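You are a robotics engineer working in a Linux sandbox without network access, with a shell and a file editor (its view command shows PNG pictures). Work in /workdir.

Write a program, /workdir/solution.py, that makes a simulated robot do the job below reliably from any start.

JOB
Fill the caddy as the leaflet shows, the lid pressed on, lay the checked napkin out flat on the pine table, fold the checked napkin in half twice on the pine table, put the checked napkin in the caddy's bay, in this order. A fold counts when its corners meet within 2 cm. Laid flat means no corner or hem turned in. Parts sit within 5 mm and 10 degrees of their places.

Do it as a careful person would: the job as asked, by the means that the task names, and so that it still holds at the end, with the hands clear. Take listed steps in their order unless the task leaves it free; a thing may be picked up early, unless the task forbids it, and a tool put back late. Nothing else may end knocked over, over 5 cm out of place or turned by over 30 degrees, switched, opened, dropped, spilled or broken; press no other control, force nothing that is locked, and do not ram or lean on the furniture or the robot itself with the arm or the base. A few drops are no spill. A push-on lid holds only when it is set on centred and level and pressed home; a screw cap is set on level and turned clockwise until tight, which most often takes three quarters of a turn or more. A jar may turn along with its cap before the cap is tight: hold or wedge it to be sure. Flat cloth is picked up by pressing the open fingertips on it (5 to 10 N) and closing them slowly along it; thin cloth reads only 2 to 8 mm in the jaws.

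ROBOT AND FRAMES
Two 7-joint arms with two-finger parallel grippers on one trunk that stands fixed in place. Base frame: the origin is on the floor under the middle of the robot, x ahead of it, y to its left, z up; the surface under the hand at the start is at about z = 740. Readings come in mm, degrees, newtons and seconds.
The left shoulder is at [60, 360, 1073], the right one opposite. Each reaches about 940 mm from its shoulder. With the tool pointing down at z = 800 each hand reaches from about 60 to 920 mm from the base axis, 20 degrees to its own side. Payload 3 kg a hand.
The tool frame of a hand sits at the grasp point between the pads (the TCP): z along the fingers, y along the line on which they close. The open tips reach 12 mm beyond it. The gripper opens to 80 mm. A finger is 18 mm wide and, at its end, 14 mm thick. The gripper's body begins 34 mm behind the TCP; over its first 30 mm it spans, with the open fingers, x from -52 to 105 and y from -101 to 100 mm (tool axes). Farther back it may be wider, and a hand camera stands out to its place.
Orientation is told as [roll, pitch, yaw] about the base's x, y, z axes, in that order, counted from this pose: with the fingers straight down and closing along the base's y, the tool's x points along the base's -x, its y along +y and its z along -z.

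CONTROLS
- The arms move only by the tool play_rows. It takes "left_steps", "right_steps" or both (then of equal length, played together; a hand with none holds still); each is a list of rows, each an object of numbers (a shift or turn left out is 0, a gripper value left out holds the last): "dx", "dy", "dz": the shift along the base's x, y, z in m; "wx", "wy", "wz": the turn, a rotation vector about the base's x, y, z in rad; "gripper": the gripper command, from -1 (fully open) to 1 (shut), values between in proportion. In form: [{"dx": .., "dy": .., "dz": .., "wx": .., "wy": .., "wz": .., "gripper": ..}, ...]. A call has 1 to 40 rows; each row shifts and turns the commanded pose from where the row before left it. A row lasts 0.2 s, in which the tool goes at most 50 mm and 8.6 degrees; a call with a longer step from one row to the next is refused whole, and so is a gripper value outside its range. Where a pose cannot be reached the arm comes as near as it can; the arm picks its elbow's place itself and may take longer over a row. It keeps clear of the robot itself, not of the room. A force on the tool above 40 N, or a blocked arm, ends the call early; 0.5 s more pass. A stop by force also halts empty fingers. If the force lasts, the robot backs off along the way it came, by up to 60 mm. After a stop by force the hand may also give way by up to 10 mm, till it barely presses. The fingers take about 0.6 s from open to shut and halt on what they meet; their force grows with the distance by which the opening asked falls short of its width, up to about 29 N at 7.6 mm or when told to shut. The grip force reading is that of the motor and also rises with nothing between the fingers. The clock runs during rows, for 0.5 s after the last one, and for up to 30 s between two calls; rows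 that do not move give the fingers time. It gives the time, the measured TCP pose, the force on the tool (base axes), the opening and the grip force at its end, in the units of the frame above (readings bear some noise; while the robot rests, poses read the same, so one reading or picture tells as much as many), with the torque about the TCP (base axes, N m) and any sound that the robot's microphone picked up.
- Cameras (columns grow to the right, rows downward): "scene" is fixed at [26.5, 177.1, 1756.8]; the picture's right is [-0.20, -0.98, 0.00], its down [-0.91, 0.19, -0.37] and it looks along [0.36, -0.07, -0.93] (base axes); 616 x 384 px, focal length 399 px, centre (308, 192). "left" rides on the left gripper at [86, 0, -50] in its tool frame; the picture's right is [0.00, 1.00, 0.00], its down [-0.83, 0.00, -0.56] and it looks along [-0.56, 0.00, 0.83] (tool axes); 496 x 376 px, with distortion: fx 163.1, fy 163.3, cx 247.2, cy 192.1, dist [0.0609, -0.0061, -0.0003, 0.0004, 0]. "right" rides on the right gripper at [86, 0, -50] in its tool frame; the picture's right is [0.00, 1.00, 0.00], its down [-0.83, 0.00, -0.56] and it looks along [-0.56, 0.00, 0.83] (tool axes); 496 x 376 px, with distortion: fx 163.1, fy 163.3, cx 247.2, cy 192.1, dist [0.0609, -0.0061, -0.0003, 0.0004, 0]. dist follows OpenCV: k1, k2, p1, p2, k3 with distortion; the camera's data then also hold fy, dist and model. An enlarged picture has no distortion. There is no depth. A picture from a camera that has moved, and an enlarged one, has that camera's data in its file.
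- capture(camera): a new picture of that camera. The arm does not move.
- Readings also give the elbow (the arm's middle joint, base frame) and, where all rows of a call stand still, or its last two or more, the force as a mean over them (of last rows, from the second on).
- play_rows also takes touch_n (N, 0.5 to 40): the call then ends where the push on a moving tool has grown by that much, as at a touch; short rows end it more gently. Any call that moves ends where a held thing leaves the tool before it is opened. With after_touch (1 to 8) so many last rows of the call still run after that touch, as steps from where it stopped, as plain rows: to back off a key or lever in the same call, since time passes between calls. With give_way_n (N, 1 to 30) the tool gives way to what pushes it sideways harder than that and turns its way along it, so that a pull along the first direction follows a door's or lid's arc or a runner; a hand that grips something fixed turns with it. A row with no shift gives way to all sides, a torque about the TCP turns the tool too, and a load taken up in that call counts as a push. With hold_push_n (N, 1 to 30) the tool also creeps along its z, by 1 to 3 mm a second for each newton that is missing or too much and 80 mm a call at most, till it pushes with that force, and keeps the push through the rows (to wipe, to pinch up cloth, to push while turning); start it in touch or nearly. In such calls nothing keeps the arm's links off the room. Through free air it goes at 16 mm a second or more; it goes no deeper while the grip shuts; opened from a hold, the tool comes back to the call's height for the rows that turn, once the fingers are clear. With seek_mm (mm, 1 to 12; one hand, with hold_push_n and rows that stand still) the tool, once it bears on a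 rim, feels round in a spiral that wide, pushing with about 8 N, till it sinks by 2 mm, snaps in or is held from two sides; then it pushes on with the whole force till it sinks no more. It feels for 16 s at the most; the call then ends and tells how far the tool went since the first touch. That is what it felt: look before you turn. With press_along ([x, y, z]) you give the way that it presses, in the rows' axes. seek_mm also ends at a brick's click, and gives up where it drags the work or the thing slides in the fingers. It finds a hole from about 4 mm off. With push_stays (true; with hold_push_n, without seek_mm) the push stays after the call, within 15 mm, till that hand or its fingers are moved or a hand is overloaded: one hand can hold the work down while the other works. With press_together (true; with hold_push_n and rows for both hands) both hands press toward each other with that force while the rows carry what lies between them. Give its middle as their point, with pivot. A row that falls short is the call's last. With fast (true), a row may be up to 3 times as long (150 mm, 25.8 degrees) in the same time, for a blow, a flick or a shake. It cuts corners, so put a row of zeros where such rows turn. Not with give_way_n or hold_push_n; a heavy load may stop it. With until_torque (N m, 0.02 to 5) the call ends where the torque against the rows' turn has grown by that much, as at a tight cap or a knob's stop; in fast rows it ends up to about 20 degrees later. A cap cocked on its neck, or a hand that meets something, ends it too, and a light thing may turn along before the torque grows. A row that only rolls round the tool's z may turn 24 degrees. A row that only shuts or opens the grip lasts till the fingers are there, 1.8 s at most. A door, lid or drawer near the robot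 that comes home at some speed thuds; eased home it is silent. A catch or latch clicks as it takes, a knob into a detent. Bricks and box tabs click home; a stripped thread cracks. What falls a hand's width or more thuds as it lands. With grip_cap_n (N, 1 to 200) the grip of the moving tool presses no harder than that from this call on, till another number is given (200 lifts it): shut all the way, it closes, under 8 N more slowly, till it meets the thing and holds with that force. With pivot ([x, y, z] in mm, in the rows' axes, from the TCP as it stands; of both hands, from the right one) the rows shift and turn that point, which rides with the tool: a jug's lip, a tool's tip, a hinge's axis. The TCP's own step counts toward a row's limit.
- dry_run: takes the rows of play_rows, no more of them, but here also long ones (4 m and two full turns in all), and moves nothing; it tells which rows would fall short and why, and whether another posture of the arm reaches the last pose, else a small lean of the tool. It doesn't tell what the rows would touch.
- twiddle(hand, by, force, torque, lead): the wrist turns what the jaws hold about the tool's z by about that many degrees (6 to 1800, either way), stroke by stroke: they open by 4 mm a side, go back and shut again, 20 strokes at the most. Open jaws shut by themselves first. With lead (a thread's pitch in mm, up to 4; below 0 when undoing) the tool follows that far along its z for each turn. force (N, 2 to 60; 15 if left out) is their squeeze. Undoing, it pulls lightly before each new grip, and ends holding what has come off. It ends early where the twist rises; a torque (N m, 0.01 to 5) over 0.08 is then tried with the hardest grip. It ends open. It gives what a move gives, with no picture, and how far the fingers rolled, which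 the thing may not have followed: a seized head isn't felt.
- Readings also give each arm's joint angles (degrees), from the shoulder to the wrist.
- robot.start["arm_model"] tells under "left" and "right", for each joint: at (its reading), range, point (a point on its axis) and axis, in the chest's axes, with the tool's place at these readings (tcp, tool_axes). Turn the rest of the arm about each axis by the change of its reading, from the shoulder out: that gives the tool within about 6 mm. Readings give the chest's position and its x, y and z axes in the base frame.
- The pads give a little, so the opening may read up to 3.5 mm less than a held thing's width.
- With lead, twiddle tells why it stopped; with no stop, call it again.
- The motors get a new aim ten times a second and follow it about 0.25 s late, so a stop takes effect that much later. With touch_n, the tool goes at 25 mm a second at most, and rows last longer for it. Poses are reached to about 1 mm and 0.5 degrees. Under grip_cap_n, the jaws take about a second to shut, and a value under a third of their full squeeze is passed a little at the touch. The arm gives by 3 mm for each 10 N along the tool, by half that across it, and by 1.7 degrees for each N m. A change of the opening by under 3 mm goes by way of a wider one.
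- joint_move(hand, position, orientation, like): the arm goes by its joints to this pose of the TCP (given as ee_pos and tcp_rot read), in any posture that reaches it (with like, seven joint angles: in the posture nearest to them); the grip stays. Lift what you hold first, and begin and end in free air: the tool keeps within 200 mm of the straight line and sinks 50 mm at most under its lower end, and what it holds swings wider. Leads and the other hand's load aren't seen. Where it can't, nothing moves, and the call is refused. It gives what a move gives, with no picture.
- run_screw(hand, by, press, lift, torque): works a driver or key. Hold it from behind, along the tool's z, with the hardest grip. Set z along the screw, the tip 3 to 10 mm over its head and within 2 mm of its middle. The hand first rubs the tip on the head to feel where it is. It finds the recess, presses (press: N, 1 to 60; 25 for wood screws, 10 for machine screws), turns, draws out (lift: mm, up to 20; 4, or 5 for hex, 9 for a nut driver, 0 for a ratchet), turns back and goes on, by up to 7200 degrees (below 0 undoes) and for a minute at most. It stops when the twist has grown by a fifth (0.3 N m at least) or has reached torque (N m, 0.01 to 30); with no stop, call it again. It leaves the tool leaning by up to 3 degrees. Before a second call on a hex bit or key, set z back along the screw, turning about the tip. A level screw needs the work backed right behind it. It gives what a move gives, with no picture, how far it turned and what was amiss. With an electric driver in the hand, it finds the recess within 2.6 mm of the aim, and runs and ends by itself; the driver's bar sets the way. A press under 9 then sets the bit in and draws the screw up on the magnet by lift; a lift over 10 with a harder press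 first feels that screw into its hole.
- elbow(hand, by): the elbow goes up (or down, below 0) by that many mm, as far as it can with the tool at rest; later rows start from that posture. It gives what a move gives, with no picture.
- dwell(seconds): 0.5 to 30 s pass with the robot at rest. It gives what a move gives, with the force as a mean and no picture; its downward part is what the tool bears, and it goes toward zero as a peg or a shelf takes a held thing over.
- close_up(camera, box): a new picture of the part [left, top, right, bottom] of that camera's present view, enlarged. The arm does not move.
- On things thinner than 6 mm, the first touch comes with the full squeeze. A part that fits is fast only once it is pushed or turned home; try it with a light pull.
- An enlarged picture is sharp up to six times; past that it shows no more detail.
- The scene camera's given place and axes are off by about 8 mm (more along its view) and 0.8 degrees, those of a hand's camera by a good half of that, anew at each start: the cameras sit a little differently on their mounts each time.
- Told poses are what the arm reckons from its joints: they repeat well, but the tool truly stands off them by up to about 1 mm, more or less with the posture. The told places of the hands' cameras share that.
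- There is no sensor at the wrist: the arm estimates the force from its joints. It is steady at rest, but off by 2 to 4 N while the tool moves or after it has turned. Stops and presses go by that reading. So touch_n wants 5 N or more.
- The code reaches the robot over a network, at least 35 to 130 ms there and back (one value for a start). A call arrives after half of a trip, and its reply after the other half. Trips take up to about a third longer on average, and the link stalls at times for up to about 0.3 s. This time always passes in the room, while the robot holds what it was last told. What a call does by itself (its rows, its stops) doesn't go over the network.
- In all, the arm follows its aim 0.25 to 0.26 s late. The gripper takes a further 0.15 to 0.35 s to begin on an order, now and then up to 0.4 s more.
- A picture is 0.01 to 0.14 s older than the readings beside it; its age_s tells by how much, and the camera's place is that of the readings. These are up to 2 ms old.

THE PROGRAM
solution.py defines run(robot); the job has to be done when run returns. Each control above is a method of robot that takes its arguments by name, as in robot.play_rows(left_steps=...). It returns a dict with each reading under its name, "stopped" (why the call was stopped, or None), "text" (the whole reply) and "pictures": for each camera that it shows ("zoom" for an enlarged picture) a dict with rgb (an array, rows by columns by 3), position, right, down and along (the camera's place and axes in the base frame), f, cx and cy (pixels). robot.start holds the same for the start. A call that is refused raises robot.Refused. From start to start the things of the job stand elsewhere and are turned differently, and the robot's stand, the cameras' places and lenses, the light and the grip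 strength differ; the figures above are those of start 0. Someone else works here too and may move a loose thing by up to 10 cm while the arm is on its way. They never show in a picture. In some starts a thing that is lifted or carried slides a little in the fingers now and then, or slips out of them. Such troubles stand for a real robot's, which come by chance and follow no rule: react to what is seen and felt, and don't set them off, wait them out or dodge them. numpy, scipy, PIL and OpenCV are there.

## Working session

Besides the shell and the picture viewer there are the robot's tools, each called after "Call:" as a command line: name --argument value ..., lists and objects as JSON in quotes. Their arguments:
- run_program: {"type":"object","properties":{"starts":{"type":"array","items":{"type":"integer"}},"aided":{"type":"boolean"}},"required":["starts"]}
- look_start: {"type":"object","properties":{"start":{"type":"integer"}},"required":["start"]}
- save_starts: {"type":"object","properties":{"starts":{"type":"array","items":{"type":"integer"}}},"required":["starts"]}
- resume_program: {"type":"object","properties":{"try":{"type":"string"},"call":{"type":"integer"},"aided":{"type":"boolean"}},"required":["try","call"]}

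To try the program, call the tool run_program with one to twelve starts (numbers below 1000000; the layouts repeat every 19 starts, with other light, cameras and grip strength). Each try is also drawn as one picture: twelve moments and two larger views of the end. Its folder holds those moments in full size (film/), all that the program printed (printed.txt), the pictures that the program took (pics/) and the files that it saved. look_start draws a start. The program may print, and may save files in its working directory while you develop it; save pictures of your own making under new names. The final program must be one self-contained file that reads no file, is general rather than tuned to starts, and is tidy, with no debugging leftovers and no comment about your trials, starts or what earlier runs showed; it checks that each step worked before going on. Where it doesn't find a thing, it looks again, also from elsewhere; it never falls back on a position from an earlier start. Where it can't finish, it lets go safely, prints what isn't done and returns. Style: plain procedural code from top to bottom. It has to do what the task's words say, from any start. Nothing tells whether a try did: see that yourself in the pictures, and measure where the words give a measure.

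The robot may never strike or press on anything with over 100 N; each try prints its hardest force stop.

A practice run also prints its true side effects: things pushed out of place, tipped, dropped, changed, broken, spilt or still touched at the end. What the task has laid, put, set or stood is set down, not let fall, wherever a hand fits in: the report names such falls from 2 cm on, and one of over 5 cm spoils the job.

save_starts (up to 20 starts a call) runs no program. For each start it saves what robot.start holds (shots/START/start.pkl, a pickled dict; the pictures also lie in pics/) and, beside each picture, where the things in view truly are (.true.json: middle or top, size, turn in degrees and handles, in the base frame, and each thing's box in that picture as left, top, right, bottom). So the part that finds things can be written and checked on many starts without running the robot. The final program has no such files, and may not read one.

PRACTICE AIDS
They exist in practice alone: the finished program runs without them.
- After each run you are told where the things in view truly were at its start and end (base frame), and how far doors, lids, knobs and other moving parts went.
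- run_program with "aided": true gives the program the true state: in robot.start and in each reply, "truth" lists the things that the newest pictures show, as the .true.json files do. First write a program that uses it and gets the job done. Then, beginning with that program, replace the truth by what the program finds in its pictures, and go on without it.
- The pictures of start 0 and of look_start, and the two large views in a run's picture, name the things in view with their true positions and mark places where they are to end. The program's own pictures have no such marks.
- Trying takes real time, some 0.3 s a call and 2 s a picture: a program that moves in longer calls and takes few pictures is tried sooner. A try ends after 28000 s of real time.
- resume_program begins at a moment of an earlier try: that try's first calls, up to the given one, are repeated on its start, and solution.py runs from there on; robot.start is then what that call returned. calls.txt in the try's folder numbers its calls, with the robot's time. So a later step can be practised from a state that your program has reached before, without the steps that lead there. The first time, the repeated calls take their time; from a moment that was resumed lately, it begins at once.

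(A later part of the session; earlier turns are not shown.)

View /workdir/v/a.png

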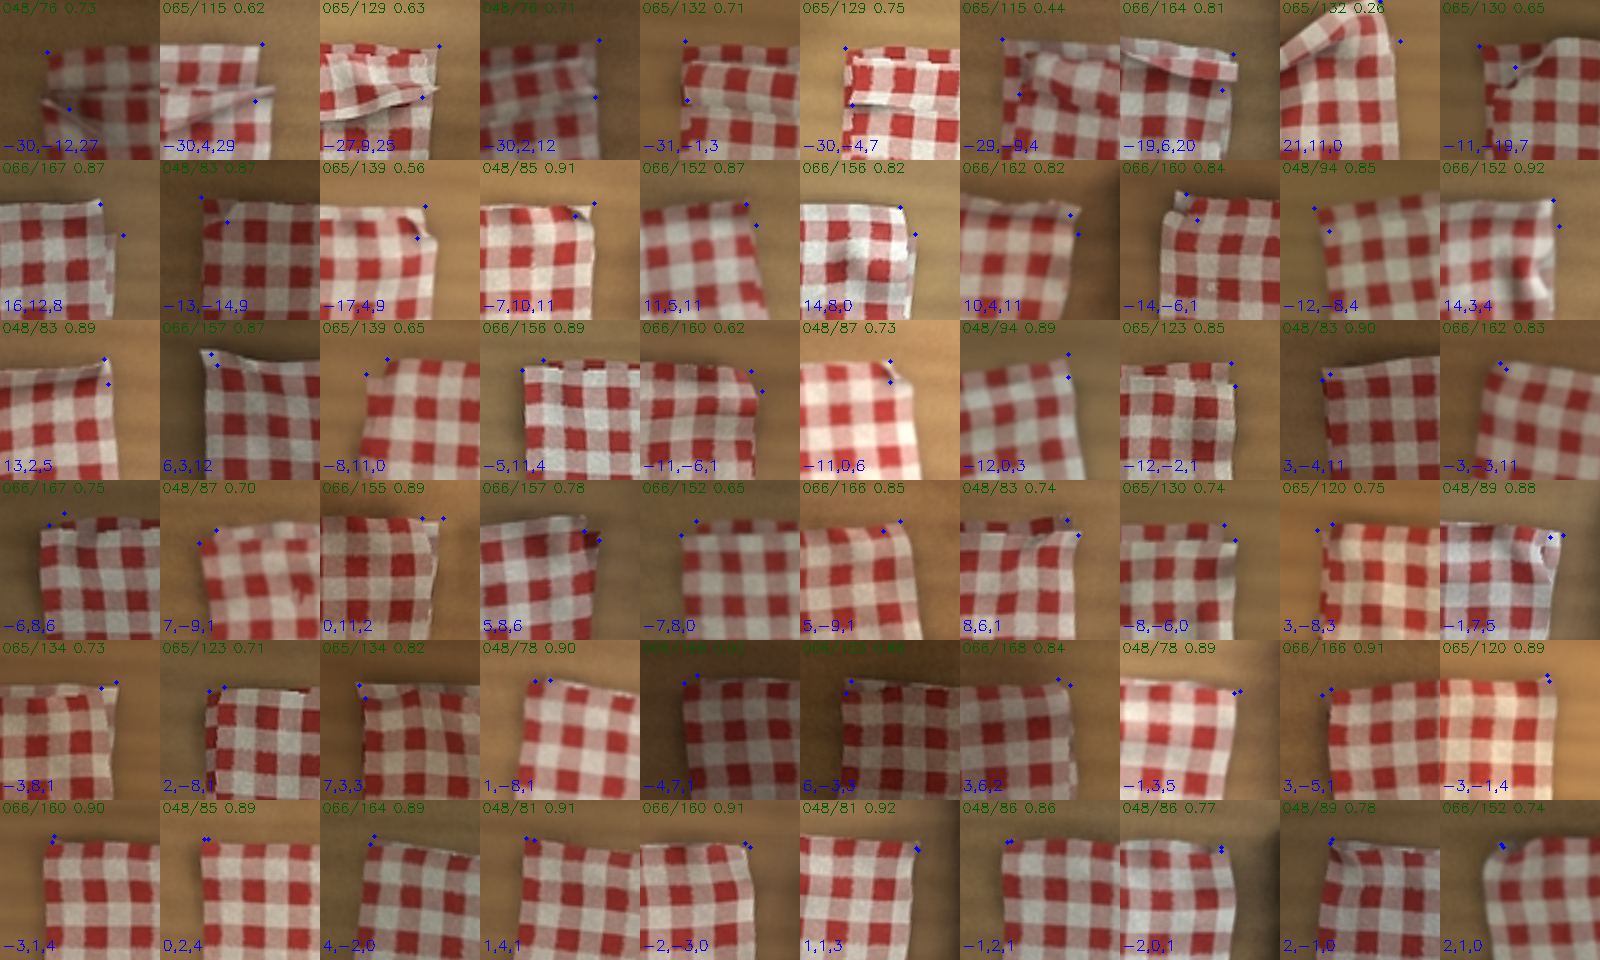

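```bash
cd /workdir && wc -l f/* && cat f/80_napkin.py
```

```text
   22 f/05_debug.py
   56 f/10_base.py
  157 f/20_motion.py
  115 f/30_cam.py
   97 f/40_caddy_vis.py
  191 f/50_parts_vis.py
  414 f/60_fill.py
  141 f/70_cloth_vis.py
  662 f/80_napkin.py
    6 f/85_begin.py
   35 f/90_main.py
 1896 total
# ---------------------------------------------------------------- handling cloth

PRESS_HEIGHT = TABLE + 10
PUSH = 6.0
LAYER = 3.0
SWING = 20.0
SHEET, STRIP, PACKET = (NAPKIN, NAPKIN), (NAPKIN, NAPKIN / 2), (NAPKIN / 2, NAPKIN / 2)


def look_at_napkin(layers=1):
    """The map of the whole napkin, from above the place where it should be or else from places round it."""
    if state['reading']['t'] > state.get('limit', 760) and layers == 1: raise GiveUp('dev limit')  #D
    make_room_for('left')
    middle, partial = state['napkin'], None
    searches = [middle + way for way in ((0, 250), (150, 0), (0, -250))]
    for _ in range(5):
        travel('left', *viewpoint('left', at_height(middle + [30, 0], TABLE), 0, 375, 10), 80)
        cloth = napkin_map(wide_view('left'), middle, 300)
        if cloth and cloth['free'].all():
            radius = np.linalg.norm(cloth['outline'] - cloth['middle'], axis=1).max()
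            view = close_view('left', at_height(cloth['middle'], TABLE), 0.9 * radius + 20)
            closer = napkin_map(view, cloth['middle'], int(radius) + 60, LAYER * (layers - 1))
            keep('look', views=[view], middle=cloth['middle']); cloth_log('look')  #D
            state['napkin'] = cloth['middle']
            return closer if closer and closer['free'].all() else cloth
        log('not whole', cloth and cloth['middle'])  #D
        partial = cloth or partial
        if cloth is None and not searches:
            break
        middle = cloth['middle'] if cloth else searches.pop(0)
    if partial is None:
        raise GiveUp('the napkin was not found')
    state['napkin'] = partial['middle']
    return partial


def corner_closely(hand, corner):
    """The corner as the hand's camera sees it now in an enlarged picture; as before if it sees no cloth."""
    view = close_view(hand, at_height(corner['tip'] + 15 * toward(corner['inward']), TABLE), 55)
    cloth = napkin_map(view, corner['tip'], 90)
    if cloth is None:
        return corner
    fits = [fit_corner(cloth, corner['tip'], corner['inward'])]
    fits += [fit for fit in outline_corners(cloth) if np.linalg.norm(fit['tip'] - corner['tip']) < 20]
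    return max(fits, key=lambda fit: fit['score'])


def lies_still(hand, cloth, point, radius, slack):
    """Whether the hand's camera sees the napkin's outline round this point where it was."""
    view = wide_view(hand) if radius > 100 else close_view(hand, at_height(point, TABLE), radius + 25)
    now = napkin_map(view, point, radius + 40)
    edge = [] if now is None else now['outline'][now['free'] & (np.linalg.norm(now['outline'] - point, axis=1) < radius)]
    log('   still', hand, len(edge), len(edge) and np.percentile(off_outline(cloth, edge), [50, 70, 88]))  #D
    return len(edge) > 30 and np.percentile(off_outline(cloth, edge), 70 if radius < 100 else 88) < slack


def hover(grips, gap=80):
    """Bring the hands over their points; grips maps hands to (point, orientation).

    A point close to the shoulder is neared low and from farther out, so that the upper arm keeps leaning forward."""
    for hand, (point, turned) in grips.items():
        close = max(0, 420 - np.linalg.norm(point - SHOULDER[hand]))
        if not travel(hand, at_height(point + close * toward(bearing(hand, point)), TABLE + 80), turned, gap, clear=TABLE + 120):
            return False
        if close and not persist([{hand: (at_height(point, TABLE + 80 - min(close / 6, 15)),)}]):
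            return False
    return True


def press_depth(hand):
    """How far below the touch the hand aims so as to press on cloth; less near the shoulder, where the arm is stiff."""
    return np.interp(np.linalg.norm(position(hand)[:2] - SHOULDER[hand]), (300, 480), (1.3, 2.4))


def settle(aims):
    """Shift the heights at which the hands aim till each presses lightly on the cloth; gives the new heights."""
    for _ in range(4):
        if state['reading']['stopped']:
            aims = {hand: position(hand)[2] for hand in aims}
        changes = {hand: position(hand)[2] - press_depth(hand) - aims[hand] for hand in aims}
        log('   press', *changes.values())  #D
        if all(-0.4 < change < 0.8 for change in changes.values()):
            break
        call('play_rows', **{hand + '_steps': [row(changes[hand] * UP)] + [row()] * 3 for hand in aims})
        aims = {hand: aims[hand] + changes[hand] for hand in aims}
    return aims


def lower_to_cloth(grips, gap):
    return persist([{hand: (at_height(point, TABLE + height), turned, gap) for hand, (point, turned) in grips.items()}
                    for height in (45, 24, 24, 24, 24)], step=20)


def press_on(grips, gap):
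    """Set the fingertips down on the cloth; gives the heights at which the hands then aim, or None."""
    if not lower_to_cloth(grips, gap):
        return None
    aims = {hand: PRESS_HEIGHT + 3 - press_depth(hand) for hand in grips}
    go([{hand: (at_height(point, aims[hand]),) for hand, (point, _) in grips.items()}] + [dict.fromkeys(grips, ())] * 3, step=3)
    aims = settle(aims)
    return aims if max(aims.values()) < PRESS_HEIGHT + 20 else None


def bear_down(hands):
    """Let the hands sink along their fingers till each presses lightly."""
    call('play_rows', **{hand + '_steps': [row()] * 8 for hand in hands}, hold_push_n=PUSH)


def shutting(hand, creep):
    """Rows that shut the fingers slowly while the hand shifts by so much for every 4 mm."""
    gap = opening(hand)
    return [row(at_height(creep, 0), gap=width) for width in [*np.linspace(gap, 0, int(gap / 4 + 0.5) + 1)[1:], 0]]


def pinch_flat(grips, gap, creep):
    """Pinch with the fingertips flat on the cloth, all hands together."""
    aims = press_on(grips, gap)
    for _ in range(8) if aims else ():
        widest = max(grips, key=opening)
        if not call('play_rows', **{hand + '_steps': shutting(widest, creep[hand]) for hand in grips})['stopped']:
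            break
        aims = settle(aims)


def pinch_in_turn(grips, gap, creep):
    """Pinch with the fingertips flat on the cloth, in short steps and one hand after the other, so that nothing skews."""
    aims = press_on(grips, gap)
    for hand in grips if aims else ():
        aim = at_height(position(hand), aims[hand])
        for width in np.linspace(gap, 0, int(gap // 7) + 1)[1:]:
            for _ in range(3):
                target = at_height(grips[hand][0] + creep[hand] * (gap - width) / 4, aim[2])
                if not call('play_rows', **{hand + '_steps': [row(target - aim), row(gap=width)]})['stopped']:
                    aim = target
                    break
                call('play_rows', **{hand + '_steps': [row(-0.6 * press_depth(hand) * UP)]})
                aim = position(hand)
        if not holds_cloth([hand]):
            break


def pinch_edgewise(hand, point, turned, gap, creep):
    """Pinch with the edges of the fingertips, while the arm keeps up the push by itself."""
    if lower_to_cloth({hand: (point, turned)}, gap):
        go([{hand: (at_height(point, PRESS_HEIGHT + 7),)}, {hand: ()}, {hand: ()}], step=3)
        bear_down([hand])
        for _ in range(3):
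            if not call('play_rows', **{hand + '_steps': shutting(hand, creep)}, hold_push_n=PUSH)['stopped']:
                break


def eased(grips):
    """The same grips, but with the left hand leaning if it has room and is close to its shoulder.

    There the arm is so stiff that flat fingertips chatter on the table and lose the cloth."""
    point, turned = grips['left']
    if np.linalg.norm(point - SHOULDER['left']) > 385 or 'right' in grips and np.linalg.norm(point - grips['right'][0]) < 220:
        return grips
    leaning = turn(turned[:, 1], 20) @ turned
    return dict(grips, left=(point - 12 * leaning[:2, 2], leaning))


def pinch(grips, gap, creep=None, method=pinch_flat):
    """Press the open fingertips on the cloth, shut them slowly and lift a little; tells whether all hold cloth.

    With creep, each hand shifts as it shuts, so that its leading finger draws nothing back."""
    creep = creep or dict.fromkeys(grips, (0, 0))
    flat = {hand: (point, turned) for hand, (point, turned) in grips.items() if turned[2, 0] < 0.2}
    if flat:
        method(flat, gap, creep)
    for hand in grips.keys() - flat.keys():
        pinch_edgewise(hand, *grips[hand], gap, creep[hand])
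    set_gap([hand for hand in grips if opening(hand) < 16] or grips, 0)
    go([{hand: (at_height(position(hand), max(PRESS_HEIGHT + 20, position(hand)[2] + 13)),) for hand in grips}], step=10)
    log('pinch', *[opening(hand) for hand in grips], 'flat' if 'left' in flat else 'edge', int(np.linalg.norm(grips['left'][0] - SHOULDER['left'])))  #D
    return holds_cloth(grips)


def holds_cloth(hands):
    return all(0.9 < opening(hand) < 16 for hand in hands)


def withdraw(hands):
    for _ in range(3):
        if go([{hand: (position(hand) + 20 * UP,) for hand in hands},
               {hand: (at_height(position(hand), max(position(hand)[2] + 20, TABLE + 110)),) for hand in hands}], step=20):
            break


def release(hands, gap=24):
    set_gap(hands, gap)
    withdraw(hands)


def drag(start, end):
    """Press the shut fingertips of the left hand on the cloth and draw it along."""
    nearest = min(np.linalg.norm(point - SHOULDER['left']) for point in np.linspace(start, end, 5))
    turned = tool(bearing('left', start), np.clip((320 - nearest) / 4, 0, 20))
    tips = 12 * turned[:2, 2]
    if hover({'left': (start - tips, turned)}, 0) and lower_to_cloth({'left': (start - tips, turned)}, 0):
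        move('left', at_height(start - tips, PRESS_HEIGHT + 7), step=3)
        bear_down(['left'])
        for _ in range(3):
            move('left', at_height(end - tips, position('left')[2]), step=12, hold_push_n=PUSH)
            if not state['reading']['stopped']:
                break
    withdraw(['left'])


def smooth(tip, inward, start, layers=1):
    """Stroke the shut fingertips of the left hand outward over a corner, just above the cloth, and press its tip down."""
    height, way = PRESS_HEIGHT + 3 + LAYER * layers, toward(inward)
    if hover({'left': (tip + start * way, tool(wrap(inward + 60, 180) - 60))}, 0):
        go([{'left': (at_height(tip + start * way, height + 1),)}, {'left': (at_height(tip + 8 * way, height),)}], step=12)
        move('left', at_height(position('left'), PRESS_HEIGHT + 1), step=3)
    withdraw(['left'])


def corner_grips(pair):
    return eased({hand: (corner['tip'] + 14 * toward(corner['inward']), tool(corner['inward'])) for hand, corner in pair.items()})


def take_corners(cloth, pair):
    """Pinch a corner across its tip with each hand, each after a last look; tells whether both are held."""
    seen = {}
    for hand, corner in pair.items():
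        if not lies_still(hand, cloth, corner['tip'], 55, 24):
            return False
        closer = corner_closely(hand, corner) if corner['score'] > 0.6 else corner
        seen[hand] = closer if closer['score'] > 0.6 else corner
    return pinch(corner_grips(seen), 42)


def corner_by_hems(hand, tip, ways):
    """Where the hand's camera sees the two edges meet that leave a corner near this point in these directions."""
    view = close_view(hand, at_height(tip + 15 * ways.sum(0), TABLE), 75)
    cloth = napkin_map(view, tip, 110)
    keep('hems', views=[view], middle=tip, tip=tip, ways=ways); was = tip  #D
    for (way, other), reach in zip([ways, ways[::-1]] * 3, (45, 45, 25, 25, 12, 12)) if cloth else ():
        across, along = np.array([way, other]) @ (cloth['outline'][cloth['free']] - tip).T
        edge = across[(np.abs(across) < reach) & (np.abs(along - 32) < 20)]
        if len(edge) > 20:
            tip = tip + np.median(edge) * way
    log('hems', hand, tip, ways @ (tip - was))  #D
    return tip


def edge_grips(edges, bite, ease=True):
    """Grips with the outer finger on the table; edges maps hands to (point, inward direction, yaw).

    A hand at the end of its reach leans outward, about the line on which its fingers close."""
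    grips = {}
    for hand, (point, inward, yaw) in edges.items():
        lean = np.clip((np.linalg.norm(point - SHOULDER[hand]) - 775) / 2.5, 0, 15)
        turned = turn(at_height(toward(heading(inward) + 90), 0), -2) @ tool(yaw, -lean)
        grips[hand] = (point + (bite / 2 - 6) * inward - 12 * turned[:2, 2], turned)
    return eased(grips) if ease else grips


def edges_lie_still(cloth, edges, radius):
    return all(lies_still(hand, cloth, edges[hand][0], radius, 14) for hand in edges)


def pinch_edges(edges, bite, pace=1.9, ease=True, method=pinch_flat):
    return pinch(edge_grips(edges, bite, ease), bite + 12, {hand: pace * edges[hand][1] for hand in edges}, method)


# ---------------------------------------------------------------- laying the napkin out

def work_corner():
    """Where the napkin's near right corner is to lie: on the table, in reach and clear of the caddy."""
    y = max(state['caddy'][1] + 215, state['first caddy'][1] + 215, *(seat(name)[1] + 140 for name in PARTS))
    inner_reach = np.sqrt(max(0, 335 ** 2 - (y + NAPKIN - 10 - SHOULDER['left'][1]) ** 2))
    return np.array([max(state['near'] + 10, SHOULDER['left'][0] + inner_reach), y])


def near_left_end(cloth):
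    return cloth['outline'][np.argmax(cloth['outline'] @ toward(135))]


def stand_in(cloth, tip, inward):
    """A point of the outline that is to be taken like a corner."""
    close = cloth['outline'][np.linalg.norm(cloth['outline'] - tip, axis=1) < 45]
    inside = unit(close.mean(0) - tip + 0.05 * (cloth['middle'] - tip))
    return {'tip': tip + 18 * inside - 14 * toward(inward), 'edge': tip, 'inward': inward, 'score': 0.0, 'dyed': (2, 2)}


def hem_end(cloth, corner, sense, corners):
    """The other end of the hem that leaves this corner, counterclockwise if sense is 1.

    Also gives how sure that end is, and how straight the hem."""
    points = np.roll(cloth['outline'], -np.argmin(off_points(cloth['outline'], corner['tip'])), 0)
    points = np.concatenate([points[:1], points[1:][::sense][7::8]])
    walked = np.cumsum(np.linalg.norm(np.diff(points, axis=0, prepend=points[:1]), axis=1))
    chords, ends = off_points(points, corner['tip']), []
    for other in corners:
        at, way = np.argmin(off_points(points, other['tip'])), heading(other['tip'] - corner['tip'])
        first, second = (corner, other)[::sense]
        slants = wrap(corner['inward'] - way - 25 * sense), wrap(other['inward'] - way - 155 * sense)
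        if abs(walked[at] - NAPKIN) < 45 and tuple(second['dyed']) == (first['dyed'][1], 1 - first['dyed'][0]) and np.abs(slants).max() < 60:
            ends.append((other, other['score'] - abs(walked[at] - NAPKIN) / 200, chords[at] / walked[at]))
< truncated lines 315-394 >
...grips(edges, 22) if scoop else corner_grips(pair)
    if bring_in_reach(pair, grips, far) or not hover(grips) and bring_in_reach(pair, grips, far, cramped=True):
        return False
    if edges_lie_still(cloth, edges, 50) and pinch_edges(edges, 22) if scoop else take_corners(cloth, pair):
        spread(scoop)
        return True
    release(HANDS)
    return False


def spread(scooped):
    """Lift the napkin by the held ends of a hem, draw that straight, and lay the napkin down from far to near."""
    work = work_corner()

    def both(x, z, half, tilt=0):
        return {hand: (np.array([work[0] + x, work[1] + NAPKIN / 2 + SIDE[hand] * half, z]),
                       turn((0, 1, 0), -tilt) @ tool(-SIDE[hand] * (90 if scooped else 45))) for hand in HANDS}

    half = min(135, np.linalg.norm(position('left') - position('right')) / 2)
    go([{hand: (position(hand) + 60 * UP,) for hand in HANDS}, both(230, 1095, half, 25)], step=30)
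    if holds_cloth(HANDS):
        call('play_rows', **{hand + '_steps': [row([0, 3 * SIDE[hand], 0])] * int((160 - half) / 3) for hand in HANDS}, touch_n=6)
        half = (position('left')[1] - position('right')[1]) / 2 - 1.5
    log('half', half, holds_cloth(HANDS))  #D
    landing = [both(335, 1075, half, 30), both(200, 905, half, 25), both(80, 790, half),
               both(26, TABLE + 24, half, -15) if scooped else both(10, TABLE + 16, half)]
    if not go(landing, step=25):
        go(landing[-1:], step=25)
    set_gap(HANDS, 20 if scooped else 24)
    if scooped:
        go([both(-15, TABLE + 23, half, -15)], step=12)
    withdraw(HANDS)
    state['napkin'] = work + NAPKIN / 2


def hang_out(point):
    """Pinch the top layer here, lift it till the napkin hangs free, and trail it out over the table."""
    work, grips = work_corner(), eased({'left': (point, tool(bearing('left', point)))})
    if hover(grips) and pinch(grips, 42):
        go([{'left': (at_height(point, TABLE + 200),)}, {'left': (at_height(work + (230, 110), TABLE + 440), tool(-40))},
            {'left': (at_height(work + (260, 50), TABLE + 400),)}, {'left': (at_height(work + (130, 260), TABLE + 110),)},
            {'left': (at_height(work + (40, 390), TABLE + 18),)}], step=30)
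        state['napkin'] = work + (150, 220)
    release(grips)


def has_shape(cloth, sides, slack, evenness=0.4):
    """Whether the napkin is a rectangle with these sides, the near one and the left one, and has a smooth top layer."""
    square = four_sides(cloth)
    log('QUAD', square.round(), side_lengths(square).round(), off_outline(cloth, square).round(), unevenness(cloth, square), cloth['share'], 'weave', weave_evenness(cloth, square) if side_lengths(square).max() < 500 else 0)  #D
    return (np.abs(side_lengths(square) - np.tile(sides, 2)).max() < slack and unevenness(cloth, square) < 0.7 * slack
            and abs(np.linalg.norm(square[0] - square[2]) - np.linalg.norm(square[1] - square[3])) < 2 * slack
            and weave_evenness(cloth, square) > evenness)


def true_corners(cloth):
    corners = [corner_closely('left', corner) for corner in outline_corners(cloth)[:5] if corner['score'] > 0.3]
    log('corners', *['%d,%d>%d:%d/%d%d' % (*c['tip'], c['inward'], 100 * c['score'], *c['dyed']) for c in corners])  #D
    return [corner for corner in corners if corner['score'] > 0.55]


def lay_flat():
    """Spread the napkin and smooth its corners until it is seen to lie flat at the work place; gives its map."""
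    spreads, idle, smoothed, chance = 0, 0, False, np.random.default_rng(1)
    for _ in range(36):
        cloth = look_at_napkin()
        square, corners = four_sides(cloth), true_corners(cloth)
        if cloth['share'] > 0.9 and (off_points(square[:2], work_corner() + [[0, 0], [0, NAPKIN]]) < (70, 45)).all():
            scores = [max((corner['score'] for corner in corners if np.linalg.norm(corner['tip'] - tip) < 12), default=0) for tip in square]
            log('scores', np.array(scores))  #D
            if has_shape(cloth, SHEET, 14, 0.15) and min(scores) > (0.55 if smoothed else 0.84):
                return cloth
            if not smoothed and np.abs(side_lengths(square) - NAPKIN).max() < 16:
                for tip, score, missing in zip(square, scores, off_outline(cloth, square)):
                    if score <= 0.84:
                        smooth(tip, heading(cloth['middle'] - tip), 40 + 2 * missing)
                smoothed = True
                continue
        pairs = hem_pairs(cloth, corners)
        log('pairs', *['%d%s:%d,%d-%d,%d' % (100 * m, f[0], *p['left']['tip'], *p['right']['tip']) for m, f, p in pairs[:4]])  #D
        if spreads > 1:
            refind_caddy('left')
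        if not pairs or idle > 4 or spreads > (2 if cloth['share'] < 0.8 else 5):
            spots = 0.8 * cloth['outline'] + 0.2 * cloth['middle']
            hang_out(spots[np.argmax(spots @ toward(135) - 5 * np.maximum(0, 330 - off_points(spots, SHOULDER['left'])))])
            spreads, idle = 0, 0
            continue
        _, side, pair = max(pairs, key=lambda pair: pair[0] * chance.uniform(1, max(1, spreads, idle - 1)))
        idle += 1
        if side == 'other':
            turn_hem_near(cloth, pair)
        elif lift_and_spread(cloth, pair, side == 'far'):
            spreads, idle, smoothed = spreads + 1, 0, False
    raise GiveUp('the napkin does not lie flat')


# ---------------------------------------------------------------- folding and stowing

def lean_in_reach(hand, point, along, most):
    """How far the wrist can lean over this point in this direction; below 0 where it has to stay behind."""
    return next((lean for lean in range(most, -22, -1)
                 if np.linalg.norm(point + 210 * np.sin(np.radians(lean)) * along - SHOULDER[hand]) < 788), -22)


def trailing(hand, tips, along, height, most_lean):
    """The pose with the fingertips at this point, closing in this direction, and the wrist ahead of them if it can be."""
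    turned = turn(at_height(toward(heading(along) + 90), 0), lean_in_reach(hand, tips, along, most_lean)) @ tool(heading(along) - 90 * SIDE[hand])
    return at_height(tips - 12 * turned[:2, 2], TABLE + height), turned


def corners_by_hand(cloth):
    """The near and the far corner on each hand's side, and the direction from near to far."""
    square = four_sides(cloth)
    return {'left': square[1], 'right': square[0]}, {'left': square[2], 'right': square[3]}, unit(square[2:].sum(0) - square[:2].sum(0))


def fold(cloth, layers, ease):
    """Carry the near corners, so many layers thick, over onto the far ones; tells whether they were taken.

    The napkin is first drawn nearer, for reach. The fingers trail as they land, let go early and stroke the hem flat.
    The first fold is aimed a little to the left, which leaves the lower hem free for the fingers in the second."""
    near, far, along = corners_by_hand(cloth)
    leftward, drawn = toward(heading(along) + 90), 70 * along
    bite, insets, bias = (22, {'left': -11, 'right': 11}, 3 * along + 3 * leftward) if layers == 1 else (34, {'left': -18, 'right': 14}, 0)

    def edges():
        return {hand: (near[hand] + insets[hand] * leftward, along, heading(along) - 90 * SIDE[hand]) for hand in HANDS}

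    def leg(share, height, most_lean=20, beyond=0):
        return {hand: trailing(hand, starts[hand] + share * (ends[hand] - starts[hand]) + beyond * along, along, height, most_lean) for hand in HANDS}

    taken = hover(edge_grips(edges(), bite, ease)) and edges_lie_still(cloth, edges(), 50)
    if taken:
        near = {hand: corner_by_hems(hand, near[hand], np.array([along, -SIDE[hand] * leftward])) for hand in HANDS}
    if not taken or not pinch_edges(edges(), bite, 2.0, ease, pinch_in_turn):
        release(HANDS, 30)
        return False
    starts = {hand: near[hand] + insets[hand] * leftward + bite * along - drawn for hand in HANDS}
    starts['left'] += 22 * orientation('left')[2, 0] * leftward
    ends = {hand: starts[hand] + (NAPKIN - 2 * bite) * along for hand in HANDS}
    persist([leg(0, 28)], step=12)
    peek('drawn')  #D
    persist([leg(0.1, 64), leg(0.4, 122), leg(0.65, 115), leg(0.87, 78)], step=20)
    far = {hand: corner_by_hems(hand, far[hand] - 0.9 * drawn, np.array([-along, -SIDE[hand] * leftward])) for hand in HANDS}
    cloth_log('aimed')  #D
    aside = np.mean([(far[hand] - near[hand]) @ leftward for hand in HANDS[layers - 1:]])
    ends = {hand: starts[hand] + ((far[hand] - starts[hand]) @ along - bite) * along + aside * leftward + bias for hand in HANDS}
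    persist([leg(1, 38)], step=15)
    peek('landed')  #D
    set_gap(HANDS, 24)
    go([leg(1, 28, 8, 25), leg(1, 22 + layers, -8, bite + 30)], step=12)
    withdraw(HANDS)
    state['napkin'] = sum(far.values()) / 2 - NAPKIN / 4 * along
    return True


def stroke_hem(cloth, layers):
    """Stroke the shut fingertips of both hands out over the far hem, just above the cloth, to turn it down."""
    _, far, along = corners_by_hand(cloth)
    leftward = toward(heading(along) + 90)

    def leg(beyond, height):
        poses = {hand: trailing(hand, far[hand] - 14 * SIDE[hand] * leftward + beyond * along, along, height, 0) for hand in HANDS}
        return {hand: (place + 12 * abs(turned[2, 1]) * UP, turned) for hand, (place, turned) in poses.items()}

    if hover({hand: (place[:2], turned) for hand, (place, turned) in leg(-70, 0).items()}, 0):
        go([leg(-70, 30), leg(-65, 13 + 2 * layers), leg(30, 13 + 2 * layers)], step=10)
    withdraw(HANDS)


def slide_to(cloth, layers, facing, place, goal):
    """Slide the folded napkin under the left hand's open fingertips till its middle is at the place, and the side
    that faces about this way now faces the goal. It is turned first, well clear of the caddy. Gives its map."""
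    for _ in range(4):
        square = four_sides(cloth)
        middle = square.mean(0)
        facing += wrap(heading(square[1] + square[2] - square[0] - square[3]) - facing, 90)
        if abs(goal - facing) < 7 and np.linalg.norm(middle - place) < 14:
            break
        grips = {'left': (middle, tool(facing - 90))}
        if hover(grips) and lies_still('left', cloth, middle, 200, 14) and press_on(grips, 80):
            turning = (max(state['near'] + 180, place[0] - 35), max(middle[1], place[1]))
            legs = [{'left': (at_height(point, position('left')[2]), tool(goal - 90))} for point in (turning, place)]
            go(legs if abs(goal - facing) > 20 else legs[1:], step=8, spin=3)
            facing, state['napkin'] = heading(orientation('left')[:, 1]), position('left')[:2]
        withdraw(grips)
        cloth = look_at_napkin(layers)
    return cloth


def strip_place():
    """Where the middle of the once folded napkin is to lie, with its ends as the near and the far one."""
    y = work_corner()[1]
    inner_reach = np.sqrt(max(0, 303 ** 2 - (y + NAPKIN / 2 - 15 - SHOULDER['left'][1]) ** 2))
    return np.array([max(state['near'] + 10, SHOULDER['left'][0] + inner_reach - 10), y]) + (NAPKIN / 2, NAPKIN / 4)


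def fold_twice(cloth):
    """Fold the flat napkin twice, looking at it after each step; gives its map, or None if a fold is not true."""
    for layers, before, after in ((1, SHEET, STRIP), (2, STRIP[::-1], PACKET)):
        for attempt in range(3):
            if layers == 2:
                cloth = slide_to(cloth, layers, 0 if attempt else 90, strip_place(), 0)
            if not has_shape(cloth, before, 17):
                return None
            if fold(cloth, layers, attempt > 0):
                break
            cloth = look_at_napkin(layers)
        else:
            return None
        cloth = look_at_napkin(2 * layers)
        log('FOLDED', layers)  #D
        if not has_shape(cloth, after, 11, 0.6):
            stroke_hem(cloth, 2 * layers)
            cloth = look_at_napkin(2 * layers)
            log('STROKED')  #D
        if not has_shape(cloth, after, 17):
            return None
    return cloth


def stow(cloth):
    """Take the folded napkin by its back and draw it over the wall into the bay; tells whether it was taken.

    It is held close to the corner where both folds meet, for there its layers cannot shift. The hand turns against
    the swing that this one-sided pull gives it."""
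    square = four_sides(cloth)
    start = square[0] + 22 * unit(square[3] - square[0])
    along, facing = unit(square[1] + square[2] - square[0] - square[3]), 90 + wrap(state['caddy'][2], 90)
    way = toward(facing)
    aim = from_frame(BAY, state['caddy']) + (NAPKIN / 4 - 28) * toward(facing + 90) - 4 * way
    level = tool(facing - 90 - SWING)
    leaning = turn(level[:, 0], 12) @ level
    edges = {'left': (start, along, heading(along) - 90)}
    taken = hover(edge_grips(edges, 26)) and edges_lie_still(cloth, edges, 120) and pinch_edges(edges, 26, 2.7)
    if taken:
        peek('taken')  #D
        go([{'left': (at_height(start - 10 * along, TABLE + 50),)}, {'left': (at_height(aim + 150 * way, TABLE + 62), level)},
            {'left': (at_height(aim + 60 * way, TABLE + 62), leaning)}, {'left': (at_height(aim - 25 * way, TABLE + 45),)},
            {'left': (at_height(aim - 58 * way, TABLE + 29),)}], step=15)
    release(['left'])
    return taken


def look_in_bay():
    """The map of the cloth that lies in the bay and just round it, or None."""
    bay = at_height(from_frame(BAY, state['caddy']), WELL_FLOOR)
    travel('left', *viewpoint('left', bay, 0, 300, 5), 80)
    view = close_view('left', bay, 140)
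    keep('bay', views=[view], middle=bay); cloth_log('bay')  #D
    return napkin_map(view, bay, 170, 6 + 3 * LAYER, in_bay=True)


def lies_in_bay():
    """Whether the napkin is seen folded and within the bay's walls."""
    cloth = look_in_bay()
    if cloth: log('in bay', np.abs(to_frame(cloth['outline'], state['caddy']) - BAY).max(), to_frame(cloth['middle'], state['caddy']) - BAY)  #D
    return cloth is not None and np.abs(to_frame(cloth['outline'], state['caddy']) - BAY).max() < 111 and has_shape(cloth, PACKET, 22, 0.1)


def unfold():
    """Lift the badly folded napkin by a far corner of its top layer, from the bay or the table, so that it falls open."""
    refind_caddy('left')
    cloth = look_in_bay()
    if cloth is None or cloth['share'] < 0.1:
        cloth = look_at_napkin()
    far = [corner for corner in outline_corners(cloth) if corner['tip'][0] > cloth['middle'][0]]
    hang_out(cloth['middle'] + (0.6 * (far[0]['tip'] - cloth['middle']) if far else 0))


def put_in_bay(cloth):
    """Lay the folded napkin in the bay; tells whether it is seen to lie there."""
    for attempt in range(4):
        refind_caddy('left')
        place = np.array([from_frame(BAY, state['caddy'])[0], work_corner()[1] + 95])
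        cloth = slide_to(cloth, 4, 90 if attempt else 0, place, 90)
        if not has_shape(cloth, PACKET, 17):
            break
        if stow(cloth):
            return lies_in_bay()
        cloth = look_at_napkin(4)
    return False
```

```bash
cd /workdir && cat f/90_main.py f/85_begin.py f/10_base.py f/20_motion.py
```

```text
def let_go_safely(hand):
    """Lower whatever the hand still holds until it touches, and open the hand."""
    if opening(hand) > 0.9 and state['reading'][hand + '_finger_force'] > 10:
        move(hand, at_height(position(hand), PRESS_HEIGHT + 8), touch_n=7)
        release([hand], min(80, opening(hand) + 20))


def run(robot):
    begin(robot)
    try:
        calibrate('right')
        calibrate('left')
        state['first caddy'] = state['caddy']
        fill_caddy()
        log('FILLED', state['near'], work_corner())  #D
        state['napkin'] = work_corner() + 150
        state['near'] = min(state['near'], look_at_napkin()['outline'][:, 0].min())
        for attempt in range(4):
            if attempt:
                unfold()
            cloth = lay_flat()
            log('FLAT')  #D
            cloth = fold_twice(cloth)
            if cloth and put_in_bay(cloth):
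                break
        else:
            raise GiveUp('the napkin is not folded and in the bay')
        log('DONE')  #D
    except (GiveUp, robot.Refused) as reason:
        print('Not done:', reason)
        log('GIVEUP', reason)  #D
        for hand in HANDS:
            let_go_safely(hand)
    for hand in HANDS:
        park(hand)
def begin(robot):
    lenses = {hand: robot.start['pictures'][hand] for hand in HANDS}
    state.update(robot=robot, reading=robot.start, placed=[], loose={}, wood={}, mount={hand: np.zeros(6) for hand in HANDS},
                 lens={hand: (lens['f'], np.array([lens['cx'], lens['cy']])) for hand, lens in lenses.items()})


"""Fill the supper caddy, then spread the checked napkin, fold it twice and lay it in the caddy's bay."""
import itertools

import cv2
import numpy as np
from scipy.optimize import least_squares
from scipy.spatial.transform import Rotation

# Lengths are in mm and angles in degrees, in the base frame.
TABLE = 740.0
UP = np.array([0.0, 0.0, 1.0])
FINGERS_DOWN = np.diag([-1.0, 1.0, -1.0])
CAMERA_ON_TOOL = np.array([86.0, 0.0, -50.0])
SHOULDER = {'left': np.array([60.0, 360.0]), 'right': np.array([60.0, -360.0])}
HANDS = ('left', 'right')
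SIDE = {'left': 1, 'right': -1}

# What the program has learnt so far: the last reading, the cameras' mounts, the caddy's place and so on.
state = {}


# ---------------------------------------------------------------- geometry

def unit(v):
    return np.asarray(v, float) / np.linalg.norm(v)


def heading(v):
    return float(np.degrees(np.arctan2(v[1], v[0])))


def toward(angle):
    return np.array([np.cos(np.radians(angle)), np.sin(np.radians(angle))])


def wrap(angle, period=360.0):
    return (angle + period / 2) % period - period / 2


def off_points(points, point):
    return np.linalg.norm(points - point, axis=-1)


def at_height(points, z):
    points = np.asarray(points, float)[..., :2]
    return np.concatenate([points, np.broadcast_to(z, points.shape[:-1])[..., None]], -1)


def turn(axis, angle):
    return Rotation.from_rotvec(unit(axis) * np.radians(angle)).as_matrix()


def tool(yaw=0.0, pitch=0.0, roll=0.0):
    return Rotation.from_euler('xyz', [roll, pitch, yaw], degrees=True).as_matrix() @ FINGERS_DOWN


# ---------------------------------------------------------------- moving

class GiveUp(Exception):
    """A step of the job cannot be finished."""


def call(control, **arguments):
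    reply = getattr(state['robot'], control)(**arguments)
    if 'left_ee_pos' in reply:
        state['reading'] = reply
    note(control, reply)  #D
    return reply


def try_call(control, **arguments):
    """Like call, but gives None if the robot refuses."""
    try:
        return call(control, **arguments)
    except state['robot'].Refused:
        log('   refused', control, __import__('sys').exc_info()[1])  #D
        return None


def position(hand):
    return np.array(state['reading'][hand + '_ee_pos'], float)


def orientation(hand):
    return tool(*state['reading'][hand + '_tcp_rot'][::-1])


def opening(hand):
    return state['reading'][hand + '_finger_gap']


def bearing(hand, point):
    """The direction from the hand's shoulder to a point: the yaw at which its wrist is at ease there."""
    return heading(np.asarray(point)[:2] - SHOULDER[hand])


def row(shift=(0, 0, 0), spin=(0, 0, 0), gap=None):
    values = dict(zip(('dx', 'dy', 'dz', 'wx', 'wy', 'wz'), map(float, [*np.divide(shift, 1000), *spin])))
    return values if gap is None else dict(values, gripper=float(np.clip(1 - gap / 40, -1, 1)))


def rows_through(legs, step, spin):
    """Rows for each hand. A leg maps hands to (place, orientation, gap); what is left out or None stays."""
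    hands = sorted({hand for leg in legs for hand in leg})
    poses = {hand: (position(hand), orientation(hand)) for hand in hands}
    rows = {hand: [] for hand in hands}
    for leg in legs:
        changes = {}
        for hand in hands:
            place, turned, gap = (*leg.get(hand, ()), None, None, None)[:3]
            place = poses[hand][0] if place is None else np.asarray(place, float)
            turned = poses[hand][1] if turned is None else turned
            changes[hand] = (place - poses[hand][0], Rotation.from_matrix(turned @ poses[hand][1].T).as_rotvec(), gap)
            poses[hand] = (place, turned)
        count = max(max(np.linalg.norm(shift) / step, np.degrees(np.linalg.norm(twist)) / spin)
                    for shift, twist, _ in changes.values())
        count = max(1, int(np.ceil(count)))
        for hand, (shift, twist, gap) in changes.items():
            rows[hand] += [row(shift / count, twist / count, gap)] * count
    return rows, poses


def go(legs, step=45.0, spin=8.4, **options):
    """Move through the legs; tells whether the hands arrived."""
    rows, poses = rows_through(legs, step, spin)
    for first in range(0, max(map(len, rows.values())), 40):
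        if call('play_rows', **{hand + '_steps': rows[hand][first:first + 40] for hand in rows}, **options)['stopped']:
            return False
    return all(np.linalg.norm(position(hand) - place) < 8 and np.trace(turned @ orientation(hand).T) > 2.99
               for hand, (place, turned) in poses.items())


def move(hand, place=None, turned=None, gap=None, **options):
    return go([{hand: (place, turned, gap)}], **options)


def in_reach(legs):
    """Whether a dry run gets through these legs."""
    rows, _ = rows_through(legs, 400.0, 60.0)
    reply = try_call('dry_run', **{hand + '_steps': steps for hand, steps in rows.items()})
    return reply is not None and not any('fall short' in key for key in reply)


def wrist_roll(hand, point, turned):
    """How far the wrist is rolled from the middle of its range."""
    return wrap(heading(turned[:, 1]) - 90 - bearing(hand, point) + 45 * SIDE[hand])


def reach_strain(hand, place, turned):
    """How far the wrist would be from where the arm holds it with ease; 0 well within reach."""
    wrist = place - 210 * turned[:, 2]
    stretch = np.linalg.norm(wrist - at_height(SHOULDER[hand], 1073.0))
    other = np.linalg.norm(wrist[:2] - SHOULDER[hand] * [1, -1])
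    return max(0, 330 - stretch, stretch - 770, 250 - other) + 3 * max(0, abs(wrist_roll(hand, wrist, turned)) - 135)


def way_to(hand, place, turned, gap=None, clear=TABLE + 110):
    """Legs to a pose: up to a clear height, across with the wrist turning the way that it can, and down."""
    here, now = position(hand), orientation(hand)
    legs = [{hand: (at_height(here, clear),)}] if here[2] < clear - 5 else []
    start, end = at_height(here, max(here[2], clear)), at_height(place, max(place[2], clear))
    yaws = [wrist_roll(hand, point, axes) + bearing(hand, point) - 45 * SIDE[hand] for point, axes in ((here, now), (place, turned))]
    if abs(yaws[1] - yaws[0]) > 120:
        legs.append({hand: ((start + end) / 2, tool(np.mean(yaws)))})
    legs.append({hand: (end, turned, gap)})
    return legs + ([{hand: (place,)}] if end[2] > place[2] else [])


def set_gap(hands, gap):
    call('play_rows', **{hand + '_steps': [row(gap=gap), row()] for hand in hands})


def raise_elbow(hand):
    """Bring the elbow back up if it has drifted to one side."""
    wrist = position(hand) - 210 * orientation(hand)[:, 2]
    if abs((state['reading'][hand + '_elbow'][:2] - SHOULDER[hand]) @ toward(bearing(hand, wrist) + 90)) > 90:
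        log('   elbow', hand, np.array(state['reading'][hand + '_joint angles']).round(), state['reading'][hand + '_elbow'])  #D
        try_call('elbow', hand=hand, by=400)


def travel(hand, place, turned, gap=None, clear=TABLE + 110):
    """Bring the hand to a pose in free air, by its joints where the straight way fails; tells whether it is there."""
    if not go(way_to(hand, place, turned, gap, clear)):
        move(hand, at_height(position(hand), max(position(hand)[2], clear + 100)))
        easy = [-SIDE[hand] * bearing(hand, place), 10, 0, 115, 0, 55, SIDE[hand] * wrist_roll(hand, place, turned) - 45]
        log('   joint move', hand, place)  #D
        if not (try_call('joint_move', hand=hand, position=list(at_height(place, max(place[2], clear + 100))), like=easy,
                        orientation=list(Rotation.from_matrix(turned @ FINGERS_DOWN).as_euler('xyz', degrees=True)))
                and move(hand, place, turned, gap)):
            return False
    raise_elbow(hand)
    return True


def persist(legs, **options):
    """Like go, but goes on to the last leg where the arm has fallen short of it without meeting anything."""
    arrived = go(legs, **options)
    for _ in range(3):
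        if not arrived and not state['reading']['stopped']:
            arrived = go(legs[-1:], **options)
    return arrived


def park(hand):
    place = np.array([400.0, 540.0 * SIDE[hand], 1050.0])
    if np.linalg.norm(position(hand) - place) > 20:
        travel(hand, place, tool(10 * SIDE[hand]), 80, clear=TABLE + 160)


def make_room_for(hand):
    park('left' if hand == 'right' else 'right')
```

```bash
cd /workdir && sed -n 312,398p f/80_napkin.py; cp -r f /tmp/f_backup_2130
```

```text
    A near hem can be taken as it is, a far one if it is straight; for any other the napkin has to be turned."""
    pairs = []
    for corner in corners + [stand_in(cloth, near_left_end(cloth), -50)]:
        for sense in (1, -1):
            other, sure, straight = hem_end(cloth, corner, sense, corners)
            first, second = (corner, other)[::sense]
            way = heading(second['tip'] - first['tip'])
            side = 'near' if -150 < way < -30 else 'far' if -15 < way < 135 and straight > 0.9 else 'other'
            if side != 'other' or min(corner['score'], other['score']) > 0.7:
                pair = dict(zip(HANDS, (second, first) if side == 'far' else (first, second)))
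                beyond = sum(max(0, np.linalg.norm(pair[hand]['tip'] - SHOULDER[hand]) - 820) for hand in HANDS) * (side != 'other')
                merit = max(corner['score'], 0.45) ** 2 * sure * {'near': 1, 'far': 1.5, 'other': 0.6}[side] / (1 + beyond / 60)
                pairs.append((merit, side, pair))
    return sorted(pairs, key=lambda pair: -pair[0])


def hem_edges(pair, far):
    """The edges at which the hands scoop up the ends of a hem."""
    ends, edges = {hand: pair[hand].get('edge', pair[hand]['tip']) for hand in HANDS}, {}
    for hand in HANDS:
        along = heading(ends['left'] - ends['right']) if far or 'edge' in pair[hand] else pair[hand]['inward'] + 90 + 45 * SIDE[hand]
        edges[hand] = (ends[hand] - 14 * SIDE[hand] * toward(along), toward(along + (90 if far else -90)), along - 90 - 90 * SIDE[hand])
    return edges


def hand_bodies(grips):
    return {hand: at_height(point, PRESS_HEIGHT + 4) + np.concatenate(hand_points(42)) @ turned.T for hand, (point, turned) in grips.items()}


def crowded(grips):
    """Whether the hands would be in each other's way."""
    bodies = hand_bodies(grips)
    return np.linalg.norm(bodies['left'][:, None] - bodies['right'], axis=-1).min() < 40 or (grips['left'][0] - grips['right'][0])[1] < 110


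def bring_in_reach(pair, grips, far, cramped=False):
    """Drag one of the corners to where both hands can take them side by side; tells whether that was needed."""
    work, tips, bodies = work_corner(), {hand: grips[hand][0] for hand in HANDS}, hand_bodies(grips)
    for hand, other in (('right', 'left'), ('left', 'right')):
        blocked = clearance(bodies[hand][bodies[hand][:, 2] > TABLE + 10]) < 2
        if (blocked or hand == 'left' and (cramped or not far and crowded(grips)) or tips[hand][0] < state['near'] - 30
                or np.linalg.norm(tips[hand] - SHOULDER[other]) < 280 or not 297 < np.linalg.norm(tips[hand] - SHOULDER[hand]) < (815 if far else 788)):
            spots = floor_grid((state['near'] + 45, work[1] - 20), work + (340, 480), 10.0).reshape(-1, 2)
            costs = off_points(spots, tips[hand]) + 9 * np.maximum(0, np.abs(off_points(spots, SHOULDER[hand]) - 545) - 220)
            costs += 9 * np.maximum(0, 330 - off_points(spots, SHOULDER[other])) + 5 * blocked * np.maximum(0, 60 - (spots - tips[hand])[:, 1])
            if hand == 'left':
                costs += 5 * np.maximum(0, 280 - off_points(spots, tips[other])) + 5 * np.maximum(0, 220 - (spots - tips[other])[:, 1])
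            start = pair[hand]['tip'] + 24 * toward(pair[hand]['inward'])
            make_room_for('left')
            log('drag', hand, tips[hand], spots[np.argmin(costs)], blocked)  #D
            drag(start, start + spots[np.argmin(costs)] - tips[hand])
            return True
    return False


def turn_hem_near(cloth, pair):
    """Turn the napkin under the left hand's open fingertips, so that this hem comes to lie toward the robot."""
    angle = np.clip(wrap(90 - heading(pair['left']['tip'] - pair['right']['tip'])), -120, 120)
    grips, place = {'left': (cloth['middle'], tool(-30 - angle / 2))}, work_corner() + NAPKIN / 2 + 20
    if hover(grips) and press_on(grips, 80):
        move('left', at_height(place, position('left')[2]), tool(-30 + angle / 2), step=8, spin=4)
        state['napkin'] = place
    withdraw(grips)


def lift_and_spread(cloth, pair, far):
    """Take a hem by its ends, across their tips or else by scooping, and spread the napkin; tells whether that was done."""
    scoop, edges = far or crowded(corner_grips(pair)), hem_edges(pair, far)
    grips = edge_grips(edges, 22) if scoop else corner_grips(pair)
    if bring_in_reach(pair, grips, far) or not hover(grips) and bring_in_reach(pair, grips, far, cramped=True):
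        return False
    if edges_lie_still(cloth, edges, 50) and pinch_edges(edges, 22) if scoop else take_corners(cloth, pair):
        spread(scoop)
        return True
    release(HANDS)
    return False


def spread(scooped):
    """Lift the napkin by the held ends of a hem, draw that straight, and lay the napkin down from far to near."""
    work = work_corner()

    def both(x, z, half, tilt=0):
        return {hand: (np.array([work[0] + x, work[1] + NAPKIN / 2 + SIDE[hand] * half, z]),
                       turn((0, 1, 0), -tilt) @ tool(-SIDE[hand] * (90 if scooped else 45))) for hand in HANDS}
```

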